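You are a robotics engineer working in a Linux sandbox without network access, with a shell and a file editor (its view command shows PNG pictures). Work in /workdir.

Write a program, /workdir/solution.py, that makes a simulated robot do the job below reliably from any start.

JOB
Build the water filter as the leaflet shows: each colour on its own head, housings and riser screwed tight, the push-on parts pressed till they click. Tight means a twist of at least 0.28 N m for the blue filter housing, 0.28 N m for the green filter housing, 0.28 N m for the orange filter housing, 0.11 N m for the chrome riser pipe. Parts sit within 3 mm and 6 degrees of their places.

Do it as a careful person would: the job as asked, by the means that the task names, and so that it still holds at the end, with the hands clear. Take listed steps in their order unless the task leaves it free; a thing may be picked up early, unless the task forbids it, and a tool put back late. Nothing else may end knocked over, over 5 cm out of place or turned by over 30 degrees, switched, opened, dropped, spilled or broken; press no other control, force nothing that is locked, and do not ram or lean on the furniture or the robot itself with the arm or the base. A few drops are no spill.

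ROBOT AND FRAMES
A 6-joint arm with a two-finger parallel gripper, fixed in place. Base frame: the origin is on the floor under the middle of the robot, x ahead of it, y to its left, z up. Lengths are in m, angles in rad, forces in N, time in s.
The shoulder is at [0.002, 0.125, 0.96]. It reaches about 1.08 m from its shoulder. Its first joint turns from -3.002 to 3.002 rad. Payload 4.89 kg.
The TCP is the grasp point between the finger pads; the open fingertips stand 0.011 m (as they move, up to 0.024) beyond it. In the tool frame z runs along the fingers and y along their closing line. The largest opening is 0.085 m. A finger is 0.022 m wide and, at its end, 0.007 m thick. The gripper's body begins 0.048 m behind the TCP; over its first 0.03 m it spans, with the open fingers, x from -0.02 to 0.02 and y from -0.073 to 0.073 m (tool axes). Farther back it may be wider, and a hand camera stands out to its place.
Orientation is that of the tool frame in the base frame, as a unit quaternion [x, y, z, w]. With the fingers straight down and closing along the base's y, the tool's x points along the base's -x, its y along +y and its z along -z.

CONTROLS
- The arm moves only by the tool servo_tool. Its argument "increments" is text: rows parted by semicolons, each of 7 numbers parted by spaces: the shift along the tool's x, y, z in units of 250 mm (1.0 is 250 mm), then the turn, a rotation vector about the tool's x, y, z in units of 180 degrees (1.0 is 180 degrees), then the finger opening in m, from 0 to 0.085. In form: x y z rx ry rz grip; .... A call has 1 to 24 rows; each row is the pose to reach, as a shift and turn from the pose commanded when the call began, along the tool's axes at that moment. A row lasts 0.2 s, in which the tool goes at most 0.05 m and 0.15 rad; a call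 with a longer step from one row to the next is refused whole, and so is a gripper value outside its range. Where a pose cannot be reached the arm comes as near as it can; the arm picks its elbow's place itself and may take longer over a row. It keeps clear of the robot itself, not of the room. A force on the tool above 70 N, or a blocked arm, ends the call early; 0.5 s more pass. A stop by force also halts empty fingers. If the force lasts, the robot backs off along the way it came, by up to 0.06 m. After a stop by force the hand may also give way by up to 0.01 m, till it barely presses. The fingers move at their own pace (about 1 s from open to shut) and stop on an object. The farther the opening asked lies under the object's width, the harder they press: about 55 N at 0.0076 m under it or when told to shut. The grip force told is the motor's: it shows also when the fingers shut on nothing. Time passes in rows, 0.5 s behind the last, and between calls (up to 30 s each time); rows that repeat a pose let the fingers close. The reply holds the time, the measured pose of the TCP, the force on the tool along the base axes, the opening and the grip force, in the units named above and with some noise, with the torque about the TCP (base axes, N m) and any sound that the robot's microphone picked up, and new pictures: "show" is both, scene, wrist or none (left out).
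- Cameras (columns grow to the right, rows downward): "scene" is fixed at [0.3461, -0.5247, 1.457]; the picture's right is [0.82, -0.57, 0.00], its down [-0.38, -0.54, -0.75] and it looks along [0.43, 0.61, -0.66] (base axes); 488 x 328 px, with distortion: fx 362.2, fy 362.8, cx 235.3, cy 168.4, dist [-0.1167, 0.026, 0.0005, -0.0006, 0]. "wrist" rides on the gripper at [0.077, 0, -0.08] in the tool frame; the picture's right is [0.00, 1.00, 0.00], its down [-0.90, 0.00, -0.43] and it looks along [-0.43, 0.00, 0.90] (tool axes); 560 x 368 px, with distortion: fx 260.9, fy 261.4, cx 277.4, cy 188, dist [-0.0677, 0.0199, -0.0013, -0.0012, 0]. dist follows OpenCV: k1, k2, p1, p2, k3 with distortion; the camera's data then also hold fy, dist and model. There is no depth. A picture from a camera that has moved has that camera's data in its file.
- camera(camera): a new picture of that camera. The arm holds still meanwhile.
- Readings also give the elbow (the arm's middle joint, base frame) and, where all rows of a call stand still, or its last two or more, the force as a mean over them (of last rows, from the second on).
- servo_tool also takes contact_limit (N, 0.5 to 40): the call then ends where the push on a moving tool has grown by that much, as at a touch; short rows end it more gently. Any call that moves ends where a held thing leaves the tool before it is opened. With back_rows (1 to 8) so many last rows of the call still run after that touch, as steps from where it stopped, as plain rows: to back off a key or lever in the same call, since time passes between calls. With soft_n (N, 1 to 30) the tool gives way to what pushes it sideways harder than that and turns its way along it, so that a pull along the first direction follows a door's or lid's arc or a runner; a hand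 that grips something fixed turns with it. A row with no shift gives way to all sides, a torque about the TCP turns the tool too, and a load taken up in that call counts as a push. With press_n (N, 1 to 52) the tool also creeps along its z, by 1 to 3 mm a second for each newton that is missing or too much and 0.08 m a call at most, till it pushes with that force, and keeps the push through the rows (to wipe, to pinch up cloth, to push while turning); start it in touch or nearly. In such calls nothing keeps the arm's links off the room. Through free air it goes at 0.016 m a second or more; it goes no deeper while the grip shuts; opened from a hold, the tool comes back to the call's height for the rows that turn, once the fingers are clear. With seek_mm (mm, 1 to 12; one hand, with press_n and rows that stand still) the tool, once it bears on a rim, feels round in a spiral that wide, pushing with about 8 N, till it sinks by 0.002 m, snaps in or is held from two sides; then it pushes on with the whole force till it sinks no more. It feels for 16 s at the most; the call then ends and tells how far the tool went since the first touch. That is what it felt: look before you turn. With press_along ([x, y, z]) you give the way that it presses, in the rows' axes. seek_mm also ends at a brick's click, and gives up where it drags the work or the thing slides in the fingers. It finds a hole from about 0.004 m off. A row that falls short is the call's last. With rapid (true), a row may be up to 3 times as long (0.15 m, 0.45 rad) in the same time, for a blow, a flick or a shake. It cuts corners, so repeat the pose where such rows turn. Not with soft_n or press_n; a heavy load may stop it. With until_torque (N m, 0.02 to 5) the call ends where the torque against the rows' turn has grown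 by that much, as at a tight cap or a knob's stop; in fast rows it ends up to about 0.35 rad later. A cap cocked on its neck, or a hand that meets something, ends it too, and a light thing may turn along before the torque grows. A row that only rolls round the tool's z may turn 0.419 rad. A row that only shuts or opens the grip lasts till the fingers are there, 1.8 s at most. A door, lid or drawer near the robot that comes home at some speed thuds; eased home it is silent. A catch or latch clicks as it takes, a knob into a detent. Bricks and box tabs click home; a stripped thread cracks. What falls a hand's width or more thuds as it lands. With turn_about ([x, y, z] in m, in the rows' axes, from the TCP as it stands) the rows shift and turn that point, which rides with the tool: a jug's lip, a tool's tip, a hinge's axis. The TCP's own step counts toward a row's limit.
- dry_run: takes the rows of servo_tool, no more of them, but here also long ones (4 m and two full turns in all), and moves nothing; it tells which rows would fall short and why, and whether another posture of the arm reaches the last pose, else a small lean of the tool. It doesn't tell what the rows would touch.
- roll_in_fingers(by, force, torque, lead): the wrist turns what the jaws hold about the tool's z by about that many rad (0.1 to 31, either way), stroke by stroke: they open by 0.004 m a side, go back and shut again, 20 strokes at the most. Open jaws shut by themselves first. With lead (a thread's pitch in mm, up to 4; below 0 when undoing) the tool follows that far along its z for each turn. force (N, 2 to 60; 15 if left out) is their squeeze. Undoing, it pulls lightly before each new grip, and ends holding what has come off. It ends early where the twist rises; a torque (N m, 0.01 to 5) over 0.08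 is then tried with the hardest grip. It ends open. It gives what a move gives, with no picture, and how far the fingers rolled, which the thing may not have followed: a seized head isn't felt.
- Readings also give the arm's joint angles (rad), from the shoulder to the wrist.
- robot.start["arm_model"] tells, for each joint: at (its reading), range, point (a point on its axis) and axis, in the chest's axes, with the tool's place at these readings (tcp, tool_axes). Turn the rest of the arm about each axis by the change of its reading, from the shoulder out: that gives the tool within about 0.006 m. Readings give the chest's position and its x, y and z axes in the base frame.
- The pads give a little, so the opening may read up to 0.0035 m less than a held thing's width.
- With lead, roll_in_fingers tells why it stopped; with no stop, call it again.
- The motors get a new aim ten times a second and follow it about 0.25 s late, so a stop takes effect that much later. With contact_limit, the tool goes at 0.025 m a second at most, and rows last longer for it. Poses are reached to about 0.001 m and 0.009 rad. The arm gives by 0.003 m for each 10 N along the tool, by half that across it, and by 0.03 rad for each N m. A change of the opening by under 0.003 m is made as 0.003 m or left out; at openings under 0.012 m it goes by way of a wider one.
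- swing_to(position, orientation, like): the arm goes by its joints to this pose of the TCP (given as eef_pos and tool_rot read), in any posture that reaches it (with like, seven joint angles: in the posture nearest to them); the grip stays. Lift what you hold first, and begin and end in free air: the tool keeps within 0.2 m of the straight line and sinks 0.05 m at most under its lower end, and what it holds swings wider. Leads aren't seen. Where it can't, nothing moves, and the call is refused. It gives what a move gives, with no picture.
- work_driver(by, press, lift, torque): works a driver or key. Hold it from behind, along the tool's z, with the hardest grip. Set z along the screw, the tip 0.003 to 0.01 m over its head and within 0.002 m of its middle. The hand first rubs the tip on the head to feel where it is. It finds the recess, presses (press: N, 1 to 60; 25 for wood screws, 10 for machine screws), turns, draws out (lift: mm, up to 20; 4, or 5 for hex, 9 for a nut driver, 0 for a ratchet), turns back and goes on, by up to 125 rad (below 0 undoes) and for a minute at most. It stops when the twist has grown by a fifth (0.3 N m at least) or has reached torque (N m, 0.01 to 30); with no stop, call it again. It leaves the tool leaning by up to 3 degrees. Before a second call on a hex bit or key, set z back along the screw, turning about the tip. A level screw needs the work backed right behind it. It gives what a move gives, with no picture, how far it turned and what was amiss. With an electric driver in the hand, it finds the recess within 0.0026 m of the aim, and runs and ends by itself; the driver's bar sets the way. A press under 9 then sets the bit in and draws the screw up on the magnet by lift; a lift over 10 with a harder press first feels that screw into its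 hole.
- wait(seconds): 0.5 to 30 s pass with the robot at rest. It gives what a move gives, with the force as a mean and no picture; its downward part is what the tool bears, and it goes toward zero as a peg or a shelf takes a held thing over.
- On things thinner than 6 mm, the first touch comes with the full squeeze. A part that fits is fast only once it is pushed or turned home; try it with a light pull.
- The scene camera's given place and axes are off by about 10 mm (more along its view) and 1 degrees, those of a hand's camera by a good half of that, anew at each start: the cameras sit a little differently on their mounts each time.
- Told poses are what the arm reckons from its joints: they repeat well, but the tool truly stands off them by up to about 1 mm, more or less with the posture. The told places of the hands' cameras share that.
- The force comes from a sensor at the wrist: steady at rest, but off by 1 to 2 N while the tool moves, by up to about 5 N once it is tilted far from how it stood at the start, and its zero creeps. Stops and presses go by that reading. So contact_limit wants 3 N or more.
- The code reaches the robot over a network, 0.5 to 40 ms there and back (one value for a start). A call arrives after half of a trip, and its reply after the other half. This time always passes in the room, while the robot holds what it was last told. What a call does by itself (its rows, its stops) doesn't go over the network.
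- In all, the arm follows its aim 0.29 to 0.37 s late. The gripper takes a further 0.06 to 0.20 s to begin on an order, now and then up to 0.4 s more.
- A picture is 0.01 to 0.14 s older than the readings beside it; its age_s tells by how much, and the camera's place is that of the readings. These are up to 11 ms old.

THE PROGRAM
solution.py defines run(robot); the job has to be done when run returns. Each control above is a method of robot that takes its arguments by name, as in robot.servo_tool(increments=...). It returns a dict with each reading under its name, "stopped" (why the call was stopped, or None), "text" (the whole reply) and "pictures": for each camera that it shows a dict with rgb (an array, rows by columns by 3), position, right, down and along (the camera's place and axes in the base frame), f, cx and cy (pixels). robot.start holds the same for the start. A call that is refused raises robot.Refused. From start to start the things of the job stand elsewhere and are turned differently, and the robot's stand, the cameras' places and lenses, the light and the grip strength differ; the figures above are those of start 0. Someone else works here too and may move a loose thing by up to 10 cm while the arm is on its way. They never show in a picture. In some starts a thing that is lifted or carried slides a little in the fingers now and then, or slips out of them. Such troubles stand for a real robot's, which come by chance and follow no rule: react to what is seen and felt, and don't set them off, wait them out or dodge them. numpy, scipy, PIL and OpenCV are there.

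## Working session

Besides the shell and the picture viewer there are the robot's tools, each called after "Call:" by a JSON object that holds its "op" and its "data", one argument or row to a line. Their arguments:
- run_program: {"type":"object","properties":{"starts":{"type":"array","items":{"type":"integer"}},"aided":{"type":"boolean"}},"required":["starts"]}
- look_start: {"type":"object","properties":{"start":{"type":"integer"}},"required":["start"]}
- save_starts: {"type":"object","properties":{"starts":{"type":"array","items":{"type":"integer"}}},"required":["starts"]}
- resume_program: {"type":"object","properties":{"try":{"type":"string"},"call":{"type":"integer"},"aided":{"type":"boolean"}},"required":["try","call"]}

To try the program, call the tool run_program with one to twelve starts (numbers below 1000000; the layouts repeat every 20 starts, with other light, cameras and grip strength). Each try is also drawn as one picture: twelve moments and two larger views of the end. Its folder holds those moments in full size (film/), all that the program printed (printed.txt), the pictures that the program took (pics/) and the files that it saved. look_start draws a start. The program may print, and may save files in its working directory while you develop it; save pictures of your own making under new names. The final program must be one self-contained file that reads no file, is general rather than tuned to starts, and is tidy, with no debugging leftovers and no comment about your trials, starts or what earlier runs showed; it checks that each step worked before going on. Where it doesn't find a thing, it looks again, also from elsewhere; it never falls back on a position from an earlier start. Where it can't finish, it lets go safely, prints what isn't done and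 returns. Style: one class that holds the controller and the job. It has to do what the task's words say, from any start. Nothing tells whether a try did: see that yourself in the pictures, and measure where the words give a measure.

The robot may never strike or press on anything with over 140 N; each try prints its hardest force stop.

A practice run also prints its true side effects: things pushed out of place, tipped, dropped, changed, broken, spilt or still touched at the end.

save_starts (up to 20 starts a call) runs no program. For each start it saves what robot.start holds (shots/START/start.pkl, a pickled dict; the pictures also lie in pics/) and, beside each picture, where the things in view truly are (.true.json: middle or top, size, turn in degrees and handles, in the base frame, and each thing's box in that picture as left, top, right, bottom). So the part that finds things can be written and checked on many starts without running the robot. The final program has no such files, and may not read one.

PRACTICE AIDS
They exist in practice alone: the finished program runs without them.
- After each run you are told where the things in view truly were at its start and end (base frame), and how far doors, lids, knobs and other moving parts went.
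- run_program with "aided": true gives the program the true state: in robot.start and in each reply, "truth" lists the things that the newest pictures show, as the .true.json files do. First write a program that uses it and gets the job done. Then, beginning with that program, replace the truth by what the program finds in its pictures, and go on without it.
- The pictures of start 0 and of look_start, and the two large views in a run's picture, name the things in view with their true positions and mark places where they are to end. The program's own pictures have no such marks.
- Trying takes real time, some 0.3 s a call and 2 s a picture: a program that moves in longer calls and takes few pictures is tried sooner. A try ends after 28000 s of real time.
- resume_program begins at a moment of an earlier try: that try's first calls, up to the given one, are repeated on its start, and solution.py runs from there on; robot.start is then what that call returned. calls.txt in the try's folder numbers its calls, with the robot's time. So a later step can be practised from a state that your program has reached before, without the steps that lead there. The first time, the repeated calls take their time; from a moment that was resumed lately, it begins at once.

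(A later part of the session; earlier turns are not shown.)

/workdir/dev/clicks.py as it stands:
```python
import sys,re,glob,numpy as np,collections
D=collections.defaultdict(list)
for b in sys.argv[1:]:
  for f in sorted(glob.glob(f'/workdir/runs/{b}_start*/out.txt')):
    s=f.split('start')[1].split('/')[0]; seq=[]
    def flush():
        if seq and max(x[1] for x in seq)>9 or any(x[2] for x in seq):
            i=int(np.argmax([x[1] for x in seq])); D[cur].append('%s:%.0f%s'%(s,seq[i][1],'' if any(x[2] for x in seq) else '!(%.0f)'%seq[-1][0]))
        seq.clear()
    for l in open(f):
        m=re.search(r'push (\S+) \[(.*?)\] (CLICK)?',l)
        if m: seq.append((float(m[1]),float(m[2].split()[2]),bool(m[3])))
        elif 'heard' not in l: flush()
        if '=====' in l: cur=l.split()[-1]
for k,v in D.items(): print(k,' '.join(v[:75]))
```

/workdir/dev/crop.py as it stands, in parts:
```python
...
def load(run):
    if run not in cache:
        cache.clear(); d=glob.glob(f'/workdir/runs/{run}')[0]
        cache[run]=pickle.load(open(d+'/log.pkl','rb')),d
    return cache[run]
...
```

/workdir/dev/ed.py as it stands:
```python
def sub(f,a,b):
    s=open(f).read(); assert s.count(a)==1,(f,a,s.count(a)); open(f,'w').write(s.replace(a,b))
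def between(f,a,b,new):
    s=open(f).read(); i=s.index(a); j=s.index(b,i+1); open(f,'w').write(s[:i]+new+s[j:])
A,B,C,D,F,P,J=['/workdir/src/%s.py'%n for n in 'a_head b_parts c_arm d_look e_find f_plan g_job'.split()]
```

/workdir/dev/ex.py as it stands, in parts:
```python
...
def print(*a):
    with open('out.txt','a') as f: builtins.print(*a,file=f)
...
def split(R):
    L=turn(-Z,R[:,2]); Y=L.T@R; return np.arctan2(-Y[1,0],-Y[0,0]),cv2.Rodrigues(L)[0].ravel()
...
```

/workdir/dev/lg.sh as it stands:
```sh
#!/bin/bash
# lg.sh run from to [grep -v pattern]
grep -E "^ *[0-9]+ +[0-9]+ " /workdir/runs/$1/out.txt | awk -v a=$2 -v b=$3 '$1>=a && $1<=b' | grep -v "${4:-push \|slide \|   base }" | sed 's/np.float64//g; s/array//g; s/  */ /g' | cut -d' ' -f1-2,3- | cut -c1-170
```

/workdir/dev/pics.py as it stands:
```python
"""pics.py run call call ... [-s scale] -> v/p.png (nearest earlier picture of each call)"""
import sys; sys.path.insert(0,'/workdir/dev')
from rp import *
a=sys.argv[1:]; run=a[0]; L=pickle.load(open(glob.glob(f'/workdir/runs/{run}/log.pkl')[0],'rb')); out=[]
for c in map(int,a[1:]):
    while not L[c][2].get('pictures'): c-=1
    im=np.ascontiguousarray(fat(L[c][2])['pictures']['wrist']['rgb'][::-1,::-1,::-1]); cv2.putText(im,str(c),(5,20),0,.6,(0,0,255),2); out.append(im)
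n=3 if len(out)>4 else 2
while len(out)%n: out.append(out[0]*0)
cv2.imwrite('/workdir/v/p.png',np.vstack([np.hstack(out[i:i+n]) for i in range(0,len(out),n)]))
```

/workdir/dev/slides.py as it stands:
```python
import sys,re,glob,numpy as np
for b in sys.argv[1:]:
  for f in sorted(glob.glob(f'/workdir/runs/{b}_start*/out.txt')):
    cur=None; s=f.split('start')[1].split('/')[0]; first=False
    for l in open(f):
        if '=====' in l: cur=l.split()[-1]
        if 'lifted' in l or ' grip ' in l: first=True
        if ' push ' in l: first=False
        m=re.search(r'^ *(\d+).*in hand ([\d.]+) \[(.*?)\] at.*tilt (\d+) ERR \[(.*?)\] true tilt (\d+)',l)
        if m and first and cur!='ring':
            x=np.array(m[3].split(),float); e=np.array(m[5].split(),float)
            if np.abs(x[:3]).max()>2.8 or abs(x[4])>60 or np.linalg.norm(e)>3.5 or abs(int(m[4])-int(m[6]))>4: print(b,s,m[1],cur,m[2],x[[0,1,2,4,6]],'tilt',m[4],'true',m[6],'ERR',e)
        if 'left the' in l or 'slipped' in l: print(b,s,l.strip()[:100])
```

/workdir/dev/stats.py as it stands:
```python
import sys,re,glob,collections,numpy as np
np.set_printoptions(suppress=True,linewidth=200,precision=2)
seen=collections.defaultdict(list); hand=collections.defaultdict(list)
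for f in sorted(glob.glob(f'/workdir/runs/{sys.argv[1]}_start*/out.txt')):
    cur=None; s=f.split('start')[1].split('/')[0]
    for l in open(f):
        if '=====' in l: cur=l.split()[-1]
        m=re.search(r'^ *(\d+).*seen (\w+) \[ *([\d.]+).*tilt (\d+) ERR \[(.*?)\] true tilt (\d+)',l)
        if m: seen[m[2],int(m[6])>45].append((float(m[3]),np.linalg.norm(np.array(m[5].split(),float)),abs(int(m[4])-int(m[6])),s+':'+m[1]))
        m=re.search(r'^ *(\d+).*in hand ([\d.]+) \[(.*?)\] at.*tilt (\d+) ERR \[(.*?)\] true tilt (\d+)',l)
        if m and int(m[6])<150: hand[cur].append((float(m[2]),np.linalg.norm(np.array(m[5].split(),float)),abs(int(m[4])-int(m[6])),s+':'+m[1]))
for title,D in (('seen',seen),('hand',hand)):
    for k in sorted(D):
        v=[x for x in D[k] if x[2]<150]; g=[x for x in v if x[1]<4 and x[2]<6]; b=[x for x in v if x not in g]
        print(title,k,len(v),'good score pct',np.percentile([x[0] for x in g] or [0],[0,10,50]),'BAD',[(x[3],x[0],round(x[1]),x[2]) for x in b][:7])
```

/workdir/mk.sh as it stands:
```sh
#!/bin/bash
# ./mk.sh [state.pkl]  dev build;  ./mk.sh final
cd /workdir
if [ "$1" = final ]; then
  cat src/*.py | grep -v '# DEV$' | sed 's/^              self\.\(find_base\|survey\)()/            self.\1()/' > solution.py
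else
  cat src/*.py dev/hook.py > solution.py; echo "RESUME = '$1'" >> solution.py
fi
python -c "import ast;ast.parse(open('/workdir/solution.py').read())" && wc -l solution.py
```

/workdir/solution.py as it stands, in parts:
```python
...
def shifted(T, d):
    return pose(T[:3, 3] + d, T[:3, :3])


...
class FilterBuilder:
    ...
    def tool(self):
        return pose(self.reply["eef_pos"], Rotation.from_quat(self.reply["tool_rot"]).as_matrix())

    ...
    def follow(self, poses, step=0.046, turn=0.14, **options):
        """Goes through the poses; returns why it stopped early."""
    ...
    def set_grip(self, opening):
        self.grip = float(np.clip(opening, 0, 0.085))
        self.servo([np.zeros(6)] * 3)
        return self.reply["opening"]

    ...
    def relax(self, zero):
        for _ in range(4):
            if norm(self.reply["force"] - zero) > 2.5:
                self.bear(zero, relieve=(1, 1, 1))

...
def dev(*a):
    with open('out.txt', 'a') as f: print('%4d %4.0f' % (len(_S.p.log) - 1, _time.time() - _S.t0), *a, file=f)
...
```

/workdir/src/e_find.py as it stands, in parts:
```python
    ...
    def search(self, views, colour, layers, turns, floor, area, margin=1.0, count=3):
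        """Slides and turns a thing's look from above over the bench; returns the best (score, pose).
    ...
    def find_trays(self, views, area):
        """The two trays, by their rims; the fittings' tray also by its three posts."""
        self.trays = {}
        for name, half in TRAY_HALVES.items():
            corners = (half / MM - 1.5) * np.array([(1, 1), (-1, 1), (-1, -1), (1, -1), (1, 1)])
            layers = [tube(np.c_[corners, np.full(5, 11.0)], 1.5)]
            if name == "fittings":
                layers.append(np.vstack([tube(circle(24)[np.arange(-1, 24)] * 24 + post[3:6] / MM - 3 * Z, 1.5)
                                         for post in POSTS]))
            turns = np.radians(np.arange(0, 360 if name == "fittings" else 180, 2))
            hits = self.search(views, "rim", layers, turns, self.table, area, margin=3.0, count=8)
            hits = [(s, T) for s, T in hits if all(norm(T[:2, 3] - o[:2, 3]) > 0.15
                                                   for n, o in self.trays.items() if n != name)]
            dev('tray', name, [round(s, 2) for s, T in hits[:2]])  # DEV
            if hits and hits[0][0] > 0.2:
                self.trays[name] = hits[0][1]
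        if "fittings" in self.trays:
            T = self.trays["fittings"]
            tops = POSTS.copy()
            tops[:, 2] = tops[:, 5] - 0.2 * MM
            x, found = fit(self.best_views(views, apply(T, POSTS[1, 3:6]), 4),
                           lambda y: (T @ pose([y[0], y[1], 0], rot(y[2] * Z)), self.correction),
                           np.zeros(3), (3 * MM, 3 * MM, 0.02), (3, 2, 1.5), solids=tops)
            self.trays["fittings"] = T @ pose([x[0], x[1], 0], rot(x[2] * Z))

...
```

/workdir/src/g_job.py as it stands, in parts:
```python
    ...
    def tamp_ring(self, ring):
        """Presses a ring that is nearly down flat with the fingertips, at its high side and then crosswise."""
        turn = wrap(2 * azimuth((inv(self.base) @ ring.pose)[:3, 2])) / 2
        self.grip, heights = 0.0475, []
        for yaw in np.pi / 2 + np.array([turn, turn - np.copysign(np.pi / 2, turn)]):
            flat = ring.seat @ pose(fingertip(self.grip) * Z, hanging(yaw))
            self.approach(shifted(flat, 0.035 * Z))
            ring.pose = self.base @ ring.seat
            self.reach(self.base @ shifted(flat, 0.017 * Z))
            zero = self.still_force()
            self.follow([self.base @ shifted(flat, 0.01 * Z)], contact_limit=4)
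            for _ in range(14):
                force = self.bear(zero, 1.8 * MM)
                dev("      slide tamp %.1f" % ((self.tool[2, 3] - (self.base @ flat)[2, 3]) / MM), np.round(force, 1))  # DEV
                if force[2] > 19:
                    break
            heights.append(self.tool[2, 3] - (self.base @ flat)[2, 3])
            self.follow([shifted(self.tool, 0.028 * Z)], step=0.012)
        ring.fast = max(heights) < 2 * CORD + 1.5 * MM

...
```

```bash
cd /workdir; python - <<'E'
import pickle
def show(run,a,b):
    log=pickle.load(open('runs/%s/log.pkl'%run,'rb'))
    for i in range(a,b):
        e=log[i]; r=e[2]
        if 'eef_pos' in r: print(i,e[0][:5],r['eef_pos'],r['force'],r['moment'],r['opening'],r['finger_force'],(r.get('stopped') or '')[:50], [l for l in r['text'].split('\n') if 'heard' in l])
show('030_start27',586,601); print(); show('030_start22',583,595); print(); show('030_start29',316,328)
E
python dev/pics.py 030_start27 597 598; ls -la v/p.png
```

```text
586 servo [0.6725, 0.1807, 0.7936] [0.6, -0.3, 0.6] [0.07, 0.09, 0.0] 0.0481 0.1  []
587 servo [0.6725, 0.1807, 0.7914] [0.4, 0.0, 0.3] [0.03, 0.08, 0.0] 0.0481 0.0  []
588 servo [0.6724, 0.1808, 0.7894] [0.2, 0.5, 0.4] [-0.05, 0.04, 0.01] 0.0481 0.1  []
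589 servo [0.6724, 0.1808, 0.7889] [-0.3, -0.2, 2.8] [0.06, 0.01, 0.0] 0.0481 0.3  []
590 servo [0.6728, 0.1809, 0.7884] [-0.6, 0.1, 5.5] [0.07, 0.02, 0.02] 0.0484 1.1  []
591 servo [0.673, 0.181, 0.7882] [-1.6, 0.2, 9.6] [0.04, 0.08, 0.02] 0.0484 3.0  []
592 servo [0.673, 0.1809, 0.7881] [-0.6, 1.7, 12.1] [0.11, 0.1, -0.01] 0.0484 2.5  []
593 servo [0.6734, 0.1811, 0.7872] [-1.7, 2.0, 14.5] [0.0, 0.07, -0.04] 0.0484 2.8  []
594 servo [0.6732, 0.1811, 0.7868] [-1.6, -0.3, 18.4] [-0.06, 0.17, -0.02] 0.0488 3.9  []
595 servo [0.6734, 0.1812, 0.7867] [-2.9, -0.9, 23.2] [-0.12, 0.23, -0.01] 0.0491 6.0  []
596 servo [0.6699, 0.1808, 0.7919] [-1.8, -4.2, -11.8] [0.01, -0.3, 0.21] 0.0455 43.0 stopped in row 4: the held thing left the tool; th []
597 servo [0.6752, 0.1825, 0.8207] [5.7, 2.4, -11.6] [-0.05, 0.04, -0.32] 0.0452 41.4  []
599 servo [0.6023, 0.2686, 1.0011] [0.2, 0.5, 0.4] [-0.05, 0.04, -0.01] 0.0472 0.0  []

583 servo [0.7457, 0.1774, 0.7882] [0.8, -0.4, -0.1] [0.03, 0.12, 0.01] 0.048 0.1  []
584 servo [0.7458, 0.1772, 0.7873] [0.5, -0.6, 2.2] [0.04, 0.12, 0.02] 0.048 0.3  []
585 servo [0.7459, 0.1772, 0.7871] [-0.5, -0.2, 6.7] [-0.01, 0.16, 0.02] 0.0483 1.1  []
586 servo [0.7459, 0.1772, 0.7871] [-1.1, -0.8, 8.5] [0.05, 0.17, 0.02] 0.0483 2.4  []
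587 servo [0.7461, 0.1772, 0.7826] [-0.3, -0.7, 4.7] [0.04, 0.06, 0.02] 0.0544 32.4  []
588 servo [0.7461, 0.1772, 0.7826] [-0.5, -0.5, 6.2] [-0.01, 0.11, 0.01] 0.0544 46.2  []
589 servo [0.7461, 0.1772, 0.7826] [0.9, -1.7, 12.0] [-0.04, 0.58, 0.03] 0.0544 46.7  []
590 servo [0.7462, 0.1772, 0.7826] [-2.3, 2.1, 17.9] [-0.03, 0.78, 0.01] 0.0544 45.8  []
591 servo [0.7463, 0.1772, 0.7825] [-4.5, 0.1, 18.7] [-0.1, -0.04, -0.01] 0.0544 45.9  []
592 servo [0.7448, 0.1768, 0.8019] [0.8, -0.5, -1.0] [0.04, 0.12, -0.01] 0.0544 46.2  []
593 servo [0.745, 0.1769, 0.8319] [1.0, -0.5, -0.9] [0.04, 0.15, -0.01] 0.0451 0.0 stopped in row 3: the held thing left the tool; th []
594 servo [0.745, 0.177, 0.8321] [0.9, -0.5, -0.9] [0.02, 0.13, 0.0] 0.0531 0.2  []

316 servo [0.8437, 0.3515, 0.7913] [0.5, 0.7, 0.7] [-0.09, 0.09, 0.02] 0.0479 0.1  []
317 servo [0.8439, 0.3515, 0.7903] [0.7, 0.8, 0.7] [-0.1, 0.1, 0.02] 0.0479 0.0  []
318 servo [0.8438, 0.3516, 0.788] [0.6, 0.4, 0.7] [-0.05, 0.1, 0.02] 0.0479 0.1  []
319 servo [0.844, 0.3516, 0.7878] [0.6, 0.6, 4.1] [-0.1, 0.19, 0.02] 0.0479 0.1  []
320 servo [0.8441, 0.3516, 0.7876] [0.2, 0.5, 6.4] [-0.15, 0.23, 0.0] 0.0483 1.5  []
321 servo [0.8441, 0.3516, 0.7873] [-0.8, 0.4, 9.4] [-0.18, 0.26, 0.01] 0.0483 1.4  []
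322 servo [0.8441, 0.3516, 0.7872] [-1.5, 0.1, 11.9] [-0.16, 0.24, 0.02] 0.0483 2.0  []
323 servo [0.8441, 0.3517, 0.787] [-2.0, 0.1, 15.7] [-0.16, 0.32, 0.03] 0.0483 3.2  []
324 servo [0.8438, 0.3516, 0.7869] [-1.4, -0.3, 18.3] [-0.16, 0.3, 0.02] 0.0486 4.3  []
325 servo [0.8437, 0.3515, 0.7868] [-1.3, -0.2, 19.6] [-0.16, 0.33, 0.02] 0.0486 4.7  []
326 servo [0.8427, 0.3511, 0.8032] [0.5, 0.7, 0.2] [-0.09, 0.08, -0.01] 0.0475 0.0 stopped in row 4: the held thing left the tool; th []
327 servo [0.8443, 0.3518, 0.8187] [0.9, 1.1, 1.2] [-0.14, 0.14, 0.01] 0.0475 0.0  []
-rw-r--r-- 1 agent agent 571151 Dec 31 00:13 v/p.png
```

```bash
cd /workdir; python - <<'E'
import re,glob
for f in sorted(glob.glob('runs/030_start*/out.txt')):
    out=[];cur=[];sl=[]
    L=open(f).read().split('\n')
    for i,l in enumerate(L):
        m=re.search(r'slide (tamp )?(-?[\d.]+) \[(.*)\]',l)
        if m:
            (cur if m.group(1) else sl).append((float(m.group(2)),float(m.group(3).split()[2])))
        if 'offset' in l and (cur or sl):
            e=re.search(r'true tilt (\d+)',L[i-1]); t=e.group(1) if e else '?'
            if sl: out.append('S%.1f@%.0f(max%.0f)t%s'%(*sl[-1],max(s[1] for s in sl),t))
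            if cur:
                a=[h for h,fz in cur if fz>8][0]; b=[h for h,fz in cur if fz>19]
                out.append('T%.1f>%s t%s'%(a,b,t))
            cur=[];sl=[]
    print(f.split('/')[1][4:],' '.join(out))
E
```

```text
start20 S1.4@16(max16)t3 T5.0>[3.4, 3.1] t0 S1.0@18(max18)t2 T4.3>[3.2, 3.1] t0 S1.3@17(max17)t1 T4.9>[3.7, 3.1] t0
start21 S0.2@12(max17)t2 T4.3>[3.2, 3.2] t0 S0.3@14(max17)t2 T3.6>[3.3, 3.5] t0 S1.3@11(max12)t2 T3.4>[3.3, 3.1] t0
start22 S0.5@15(max15)t1 T3.3>[3.4, 3.3] t0 S0.2@15(max15)t4 T3.8>[3.2, 3.1] t0 S0.5@16(max16)t5 T3.3>[-1.3] t7 S0.8@12(max12)t1 T4.7>[3.0, 2.9] t0
start24 S0.7@11(max12)t2 T3.8>[3.4, 3.1] t0 S1.1@11(max11)t2 T3.9>[2.8, 3.1] t0 S1.7@10(max11)t4 T5.1>[2.9, 2.9] t0
start26 S1.3@16(max16)t4 T4.0>[2.4, 2.5] t0 S1.3@14(max14)t1 T3.9>[2.4, 3.0] t0 S3.1@31(max31)t9 T4.6>[2.4, 2.7] t0
start27 S1.0@14(max14)t3 T4.4>[3.2, 3.1] t0 S0.4@11(max16)t7 T3.4>[3.1, 3.2] t0 S1.6@15(max23)t4 T4.3>[2.8, 3.2] t0
start29 S0.1@21(max27)t1 T3.8>[3.3, 3.2] t0 S6.1@31(max31)t11 S1.5@9(max9)t2 T3.9>[3.5, 3.1] t0 S0.9@12(max12)t5 T3.5>[3.2, 3.1] t0
start30 S1.6@16(max16)t5 T4.6>[3.0, 3.0] t0 S0.4@10(max10)t2 T3.2>[2.8, 2.7] t0 S1.0@12(max12)t2 T3.3>[2.6, 2.7] t0
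start31 S0.4@18(max19)t6 T3.6>[2.9, 2.9] t0 S0.6@25(max27)t14 S1.6@17(max17)t7 T3.9>[2.7, 2.9] t0 S4.6@30(max30)t11 S1.6@27(max27)t12 S-0.0@17(max25)t1 T3.3>[2.8, 3.1] t0
start32 S0.8@13(max13)t1 T4.1>[2.8, 2.8] t0 S1.5@10(max10)t3 T3.7>[2.7, 2.9] t0 S6.2@30(max30)t14 S9.0@32(max32)t15 S3.2@31(max31)t6 T4.7>[2.7, 2.8] t0
start35 S0.8@27(max28)t14 S0.4@12(max12)t1 T4.2>[3.5, 3.3] t0 S0.2@12(max12)t1 T3.5>[3.1, 3.2] t0 S1.2@13(max14)t1 T5.4>[3.1, 3.1] t0
start36 S3.3@34(max34)t10 S3.5@30(max30)t8 T5.1>[3.0, 3.1] t0 S0.4@15(max15)t2 T4.6>[3.1, 3.0] t0 S0.9@14(max15)t3 T4.1>[2.9, 2.8] t0
```

```bash
cd /workdir; dev/lg.sh 030_start36 1180 1260 | cut -c1-170; python dev/clicks.py 030 | cut -c1-250; python dev/slides.py 030 | cut -c1-150; python dev/stats.py 030 | tail -30 | cut -c1-200
```

```text
1185 3663 roll 12.008 None None
1186 3741 roll 0.663 the twist at the wrist rose to the torque asked for None
1194 3756 seen housing [0.49 0.49 0.49 0.48 0. ] at [769 26 822] tilt 1 ERR [ 0.4 -0.5 0.4] true tilt 0 yaw -106.0
1194 3756 offset [1.3 0.6 0.9 0. ] True
1194 3756 ===== 12 red cap
1200 3770 seen cap [0.55 0.55 0. ] at [ 704 -250 743] tilt 0 ERR [ 0.6 -0.8 -1. ] true tilt 0 yaw -27.0
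1200 3771 hole [0.13 0.12 0.14]
1200 3771 offset [ 448.7 -134.9 0.1 0. ] False
1200 3771 plan ((2.8), ([0.018, 0. , 0.008, 0. , 0.004, 0.012, 0. ]), False)
1202 3777 last look [0.81 0.85 0.83 0.82]
1211 3789 grip 0.0 0.018000000000000002 [1.2 0.4 0.3]
1211 3789 TROUBLE the fingers did not close on it as they should 3, 0.03]
1219 3805 seen cap [0.38 0.31 0. 0. ] at [ 659 -159 744] tilt 0 ERR [ 0.9 -0.4 -0.4] true tilt 0 yaw -28.0
1225 3818 seen cap [0.53 0.53 0. ] at [ 659 -160 743] tilt 0 ERR [ 1. -1. -0.6] true tilt 0 yaw -28.0
1225 3818 hole [0.13 0.13 0.13]
1225 3818 offset [ 376.5 -134.4 0. 0. ] False
1225 3819 plan ((2.9), ([0.018, 0. , 0.008, 0. , 0.004, 0.012, 0. ]), False)
1227 3825 last look [0.74 0.87 0.76 0.81]
1236 3837 grip 0.0179 0.018000000000000002 [-0.5 -0.3 -0.1]
1237 3841 lifted [-0.5 -0.5 -0.5]
1244 3861 in hand 0.43 [ 0. -0.6 0.3 0. 0.1 0. -0. ] at [803 187 891] tilt 0 ERR [ 0.5 -1.4 -0.9] true tilt 0 yaw 10.0
1258 3916 ['heard: snap']
knob 20:25 21:27 22:24 24:15 26:24 27:25 29:23 30:17 31:24 32:21 35:25 36:23
elbow 20:24 21:29 22:35 24:22 26:27 27:27 29:20 30:31 31:29 32:22 35:34 36:28
cartridge 20:25 20:23 20:27 21:30 21:23 21:21 22:21 22:21 22:25 24:20 24:23 24:27 26:29 26:28 26:23 27:14 27:28 27:17 29:23 29:31!(4) 29:30 29:15 30:24 30:15 30:18 31:24 31:17 31:28 32:15 32:25 32:15 35:15 35:24 35:28 36:30!(4) 36:27 36:25 36:28
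cap 20:23 20:20 20:27 21:26 21:17 21:12 22:19 22:26 22:26 24:28 24:15 24:12 26:24 26:25 26:23 27:15 27:23 27:15 29:28 29:26 29:20 30:19 30:30 30:21 31:26 31:24 31:26 32:14 32:18 32:21 35:28 35:19 35:16 36:15 36:16 36:24
spout 20:18 21:19 22:10!(2) 22:14 24:22 26:10!(2) 26:15 27:16 29:23 30:21 31:16 32:12 35:14 36:16
riser 21:10!(6) 22:9!(5) 27:9!(4) 30:10!(5)
housing 21:10!(7) 24:10!(7) 24:10!(7) 24:10!(7) 26:9!(6) 27:10!(6) 27:10!(6) 31:10!(7) 35:11!(6) 36:10!(7)
030 20 1064 housing 0.31 [ 0.1 -1.5  9.6  2.1  0. ] tilt 0 true 1 ERR [-0.8 -0.6 -1.1]
030 21 177 elbow 0.31 [  0.1  -1.5   4.6  -0.9 -47.7] tilt 0 true 1 ERR [-0.8  0.2 -3.6]
030 21 764 cartridge 0.67 [ 0.6 -0.1  4.3  1.5 -0. ] tilt 0 true 0 ERR [-1.5 -0.8  0.4]
030 22 stopped in row 3: the held thing left the tool; the commanded pose is now the measured one
030 22 stopped in row 3: the held thing left the tool; the commanded pose is now the measured one
030 31 144 elbow 0.15 [ 4.000e-01 -1.400e+00 -1.000e-01  1.215e+02 -2.210e+01] tilt 90 true 91 ERR [ 2.1 -0.3  2.2]
030 32 167 elbow 0.25 [  0.1  -1.7   4.7  -1.1 -28.9] tilt 0 true 0 ERR [-1.8  0.6 -4.5]
030 36 91 knob 0.52 [-0.  -0.1  0.4 -1.5 -0. ] tilt 0 true 0 ERR [  0.8  -0.3 -35.3]
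030 36 975 housing 0.37 [ 0.  -1.   5.3  4.3  0. ] tilt 0 true 0 ERR [ 0.9 -1.  -0.4]
seen ('cap', False) 76 good score pct [0.34 0.49 0.56] BAD []
seen ('cartridge', False) 74 good score pct [0.33 0.44 0.64] BAD []
seen ('cartridge', True) 13 good score pct [0.31 0.32 0.4 ] BAD [('31:727', 0.32, 5, 0)]
seen ('elbow', False) 31 good score pct [0.27 0.31 0.5 ] BAD []
seen ('elbow', True) 19 good score pct [0.34 0.37 0.43] BAD []
seen ('housing', False) 108 good score pct [0.35 0.46 0.52] BAD []
seen ('housing', True) 2 good score pct [0.39 0.4  0.42] BAD []
seen ('knob', False) 4 good score pct [0.53 0.54 0.6 ] BAD []
seen ('ring', False) 190 good score pct [0.73 0.88 1.2 ] BAD [('26:575', 1.22, 2, 8)]
seen ('riser', False) 36 good score pct [0.24 0.26 0.39] BAD []
seen ('spout', False) 31 good score pct [0.43 0.6  0.7 ] BAD []
seen ('spout', True) 10 good score pct [0.25 0.27 0.37] BAD []
hand cap 38 good score pct [0.21 0.34 0.46] BAD []
hand cartridge 48 good score pct [0.11 0.25 0.59] BAD []
hand elbow 21 good score pct [0.15 0.2  0.32] BAD [('32:167', 0.25, 5, 0)]
hand housing 74 good score pct [0.18 0.31 0.41] BAD []
hand knob 2 good score pct [0.43 0.43 0.43] BAD [('36:91', 0.52, 35, 0)]
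hand ring 36 good score pct [0.76 0.81 0.94] BAD []
hand riser 12 good score pct [0.24 0.25 0.29] BAD []
hand spout 12 good score pct [0.18 0.31 0.39] BAD []
```

```bash
cd /workdir; python - <<'E'
import sys; sys.path.insert(0,'dev')
from ed import *
sub(J,'''                if force[2] > 19:
                    break
            heights.append(self.tool[2, 3] - (self.base @ flat)[2, 3])
            self.follow([shifted(self.tool, 0.028 * Z)], step=0.012)
''','''                if force[2] > 15 or self.reply["finger_force"] > 10:
                    break
            heights.append(self.tool[2, 3] - (self.base @ flat)[2, 3])
            # Fingers that the ring has pried apart squeeze, and would lift the ring or the base.
            self.relax(zero)
            self.set_grip(0.064)
            self.follow([shifted(self.tool, 0.028 * Z)], step=0.012)
''')
sub(J,'''        self.grip, heights = 0.0475, []
        for yaw in np.pi / 2 + np.array([turn, turn - np.copysign(np.pi / 2, turn)]):
''','''        heights = []
        for yaw in np.pi / 2 + np.array([turn, turn - np.copysign(np.pi / 2, turn)]):
            self.grip = 0.0475
''')
E
sed -n '/def tamp_ring/,/ring.fast = max/p' src/g_job.py; ./mk.sh final; python - <<'E'
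import ast,collections
src=open('/workdir/solution.py').read(); t=ast.parse(src)
used=collections.Counter()
for n in ast.walk(t):
    if isinstance(n,ast.Name) and isinstance(n.ctx,ast.Load): used[n.id]+=1
    if isinstance(n,ast.Attribute) and isinstance(n.ctx,ast.Load): used[n.attr]+=1
for n in ast.walk(t):
    if isinstance(n,ast.FunctionDef):
        if not used[n.name]: print('unused fn',n.name)
        loads={m.id for m in ast.walk(n) if isinstance(m,ast.Name) and isinstance(m.ctx,ast.Load)}
        for a in n.args.args:
            if a.arg not in loads: print('unused arg',n.name,a.arg)
        for m in ast.walk(n):
            if isinstance(m,ast.Name) and isinstance(m.ctx,ast.Store) and m.id not in loads and m.id!='_': print('unused local',n.name,m.id)
for n in t.body:
    if isinstance(n,ast.Assign):
        for m in ast.walk(n):
            if isinstance(m,ast.Name) and isinstance(m.ctx,ast.Store) and not used[m.id]: print('unused global',m.id)
    if isinstance(n,(ast.Import,ast.ImportFrom)):
        for a in n.names:
            if not used[a.asname or a.name]: print('unused import',a.name)
for n in ast.walk(t):
    if isinstance(n,ast.Attribute) and isinstance(n.ctx,ast.Store) and not used[n.attr]: print('unused attr',n.attr)
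E
grep -n "#" solution.py | cut -c1-150
```

```text
    def tamp_ring(self, ring):
        """Presses a ring that is nearly down flat with the fingertips, at its high side and then crosswise."""
        turn = wrap(2 * azimuth((inv(self.base) @ ring.pose)[:3, 2])) / 2
        heights = []
        for yaw in np.pi / 2 + np.array([turn, turn - np.copysign(np.pi / 2, turn)]):
            self.grip = 0.0475
            flat = ring.seat @ pose(fingertip(self.grip) * Z, hanging(yaw))
            self.approach(shifted(flat, 0.035 * Z))
            ring.pose = self.base @ ring.seat
            self.reach(self.base @ shifted(flat, 0.017 * Z))
            zero = self.still_force()
            self.follow([self.base @ shifted(flat, 0.01 * Z)], contact_limit=4)
            for _ in range(14):
                force = self.bear(zero, 1.8 * MM)
                dev("      slide tamp %.1f" % ((self.tool[2, 3] - (self.base @ flat)[2, 3]) / MM), np.round(force, 1))  # DEV
                if force[2] > 15 or self.reply["finger_force"] > 10:
                    break
            heights.append(self.tool[2, 3] - (self.base @ flat)[2, 3])
            # Fingers that the ring has pried apart squeeze, and would lift the ring or the base.
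            self.relax(zero)
            self.set_grip(0.064)
            self.follow([shifted(self.tool, 0.028 * Z)], step=0.012)
        ring.fast = max(heights) < 2 * CORD + 1.5 * MM
1800 solution.py
unused fn run
unused fn __init__
unused local search score
unused local search score
unused local find_trays found
23:# ------------------------------------------------------------------------------------- geometry
93:# A solid is a cone between two points: (a, b, radius at a, radius at b, whether its rims show).
208:# The palm, the wrist, and the camera with its bracket.
228:# ------------------------------------------------------------------------------------- pictures
337:# Hue, its tolerance (degrees) and the least saturation.
436:# ---------------------------------------------------------------------------------------- parts
502:SOCKETED = ("knob", "cartridge", "cap")  # their ends are told apart by the hole in the lower one
503:# The least score at which a part counts as seen.
506:FIRM = 52  # a push (N) that takes any push-on part home
509:# Screwed parts: the fingers' squeeze (N), the twist to reach (N m), the lead (mm), and how far
510:# below the part's top the fingertips grip.
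512:# The leaflet's steps in their order: part, colour and seat on the base (mm).
611:ARM_GIVE = np.array([0.15, 0.15, 0.3]) * MM  # for each newton along the tool's axes
629:        self.correction = np.eye(4)  # from the camera's told pose to its true one
636:        self.held, self.in_hand = None, np.eye(4)  # the part in the fingers, and its pose in the tool's frame
637:        self.way, self.taken_from = None, np.eye(4)  # its grasp, and where it was
641:    # ------------------------------------------------------------------------------ kinematics
697:    # --------------------------------------------------------------------------- keeping clear
772:    # ---------------------------------------------------------------------------------- motion
864:    # --------------------------------------------------------------------------------- looking
914:    # -------------------------------------------------------------------------------- the base
1050:    # ------------------------------------------------------------------------- finding the parts
1332:    # ------------------------------------------------------------------------------- planning
1438:    # ------------------------------------------------------------------------------- handling
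1642:    # ------------------------------------------------------------------------------ the rings
1691:        # Only near the top of the head's flank can the ring be tipped level without wedging.
1720:            # Fingers that the ring has pried apart squeeze, and would lift the ring or the base.
1733:    # -------------------------------------------------------------------------------- the job
```

```bash
cd /workdir; sed -i 's/            x, found = fit(self.best_views(views, apply(T, POSTS\[1, 3:6\]), 4),/            x, _ = fit(self.best_views(views, apply(T, POSTS[1, 3:6]), 4),/; s/^                           lambda y: (T @ pose(\[y\[0\], y\[1\], 0\], rot(y\[2\] \* Z)), self.correction),/                       lambda y: (T @ pose([y[0], y[1], 0], rot(y[2] * Z)), self.correction),/; s/^                           np.zeros(3), (3 \* MM, 3 \* MM, 0.02), (3, 2, 1.5), solids=tops)/                       np.zeros(3), (3 * MM, 3 * MM, 0.02), (3, 2, 1.5), solids=tops)/' src/e_find.py; grep -n -A3 "x, _ = fit" src/e_find.py; python - <<'E'
import pickle,glob
for f in sorted(glob.glob('runs/030_start*/log.pkl'))+sorted(glob.glob('runs/029_start*/log.pkl')):
    log=pickle.load(open(f,'rb'))
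    r=[e[2] for e in log[-70:] if e[0]=='servo_tool' and e[1]['increments'].endswith(' 0.014000') and e[2]['opening']<0.02]
    if r: print(f.split('/')[1], 'open',min(x['opening'] for x in r[1:]),max(x['opening'] for x in r[1:]),'ff',max(x['finger_force'] for x in r[1:]),'fz',min(x['force'][2] for x in r),max(x['force'][2] for x in r))
E
```

```text
161:            x, _ = fit(self.best_views(views, apply(T, POSTS[1, 3:6]), 4),
162-                       lambda y: (T @ pose([y[0], y[1], 0], rot(y[2] * Z)), self.correction),
163-                       np.zeros(3), (3 * MM, 3 * MM, 0.02), (3, 2, 1.5), solids=tops)
164-            self.trays["fittings"] = T @ pose([x[0], x[1], 0], rot(x[2] * Z))
030_start20 open 0.0139 0.0139 ff 0.5 fz 0.0 18.2
030_start21 open 0.0141 0.0144 ff 1.3 fz -0.2 20.2
030_start22 open 0.0141 0.0144 ff 0.8 fz -0.3 14.7
030_start24 open 0.0144 0.0144 ff 0.8 fz -0.2 22.1
030_start26 open 0.014 0.014 ff 0.5 fz 0.7 16.1
030_start27 open 0.0137 0.0137 ff 1.2 fz -0.2 16.5
030_start29 open 0.0141 0.0144 ff 0.8 fz 0.0 24.0
030_start30 open 0.0137 0.0137 ff 0.2 fz -1.5 19.7
030_start31 open 0.0139 0.0144 ff 0.4 fz -0.3 17.0
030_start32 open 0.0145 0.0145 ff 0.4 fz -1.2 12.1
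030_start35 open 0.0137 0.0137 ff 0.7 fz -3.8 10.9
030_start36 open 0.0135 0.0135 ff 0.7 fz -1.4 15.6
029_start13 open 0.0141 0.0144 ff 1.0 fz 1.0 13.7
029_start14 open 0.0136 0.0139 ff 1.3 fz 0.0 23.0
029_start15 open 0.0144 0.0148 ff 1.0 fz -0.9 19.7
029_start17 open 0.0141 0.0141 ff 1.2 fz -0.3 26.3
029_start18 open 0.0148 0.0148 ff 0.8 fz -0.3 22.3
029_start19 open 0.0144 0.0147 ff 1.0 fz -1.0 26.3
029_start2 open 0.0144 0.0144 ff 0.8 fz 0.1 16.7
029_start3 open 0.0143 0.0143 ff 0.3 fz -0.5 20.6
029_start5 open 0.0144 0.0148 ff 1.2 fz 0.0 23.5
029_start7 open 0.0144 0.0144 ff 1.0 fz -0.3 20.4
029_start8 open 0.014 0.0144 ff 0.9 fz -1.0 25.3
```

```bash
cd /workdir; ./mk.sh final; cp -r src old/src_031; cp solution.py old/final_031.py; grep -c "DEV\|dev(" solution.py
```

```text
1800 solution.py
0
```

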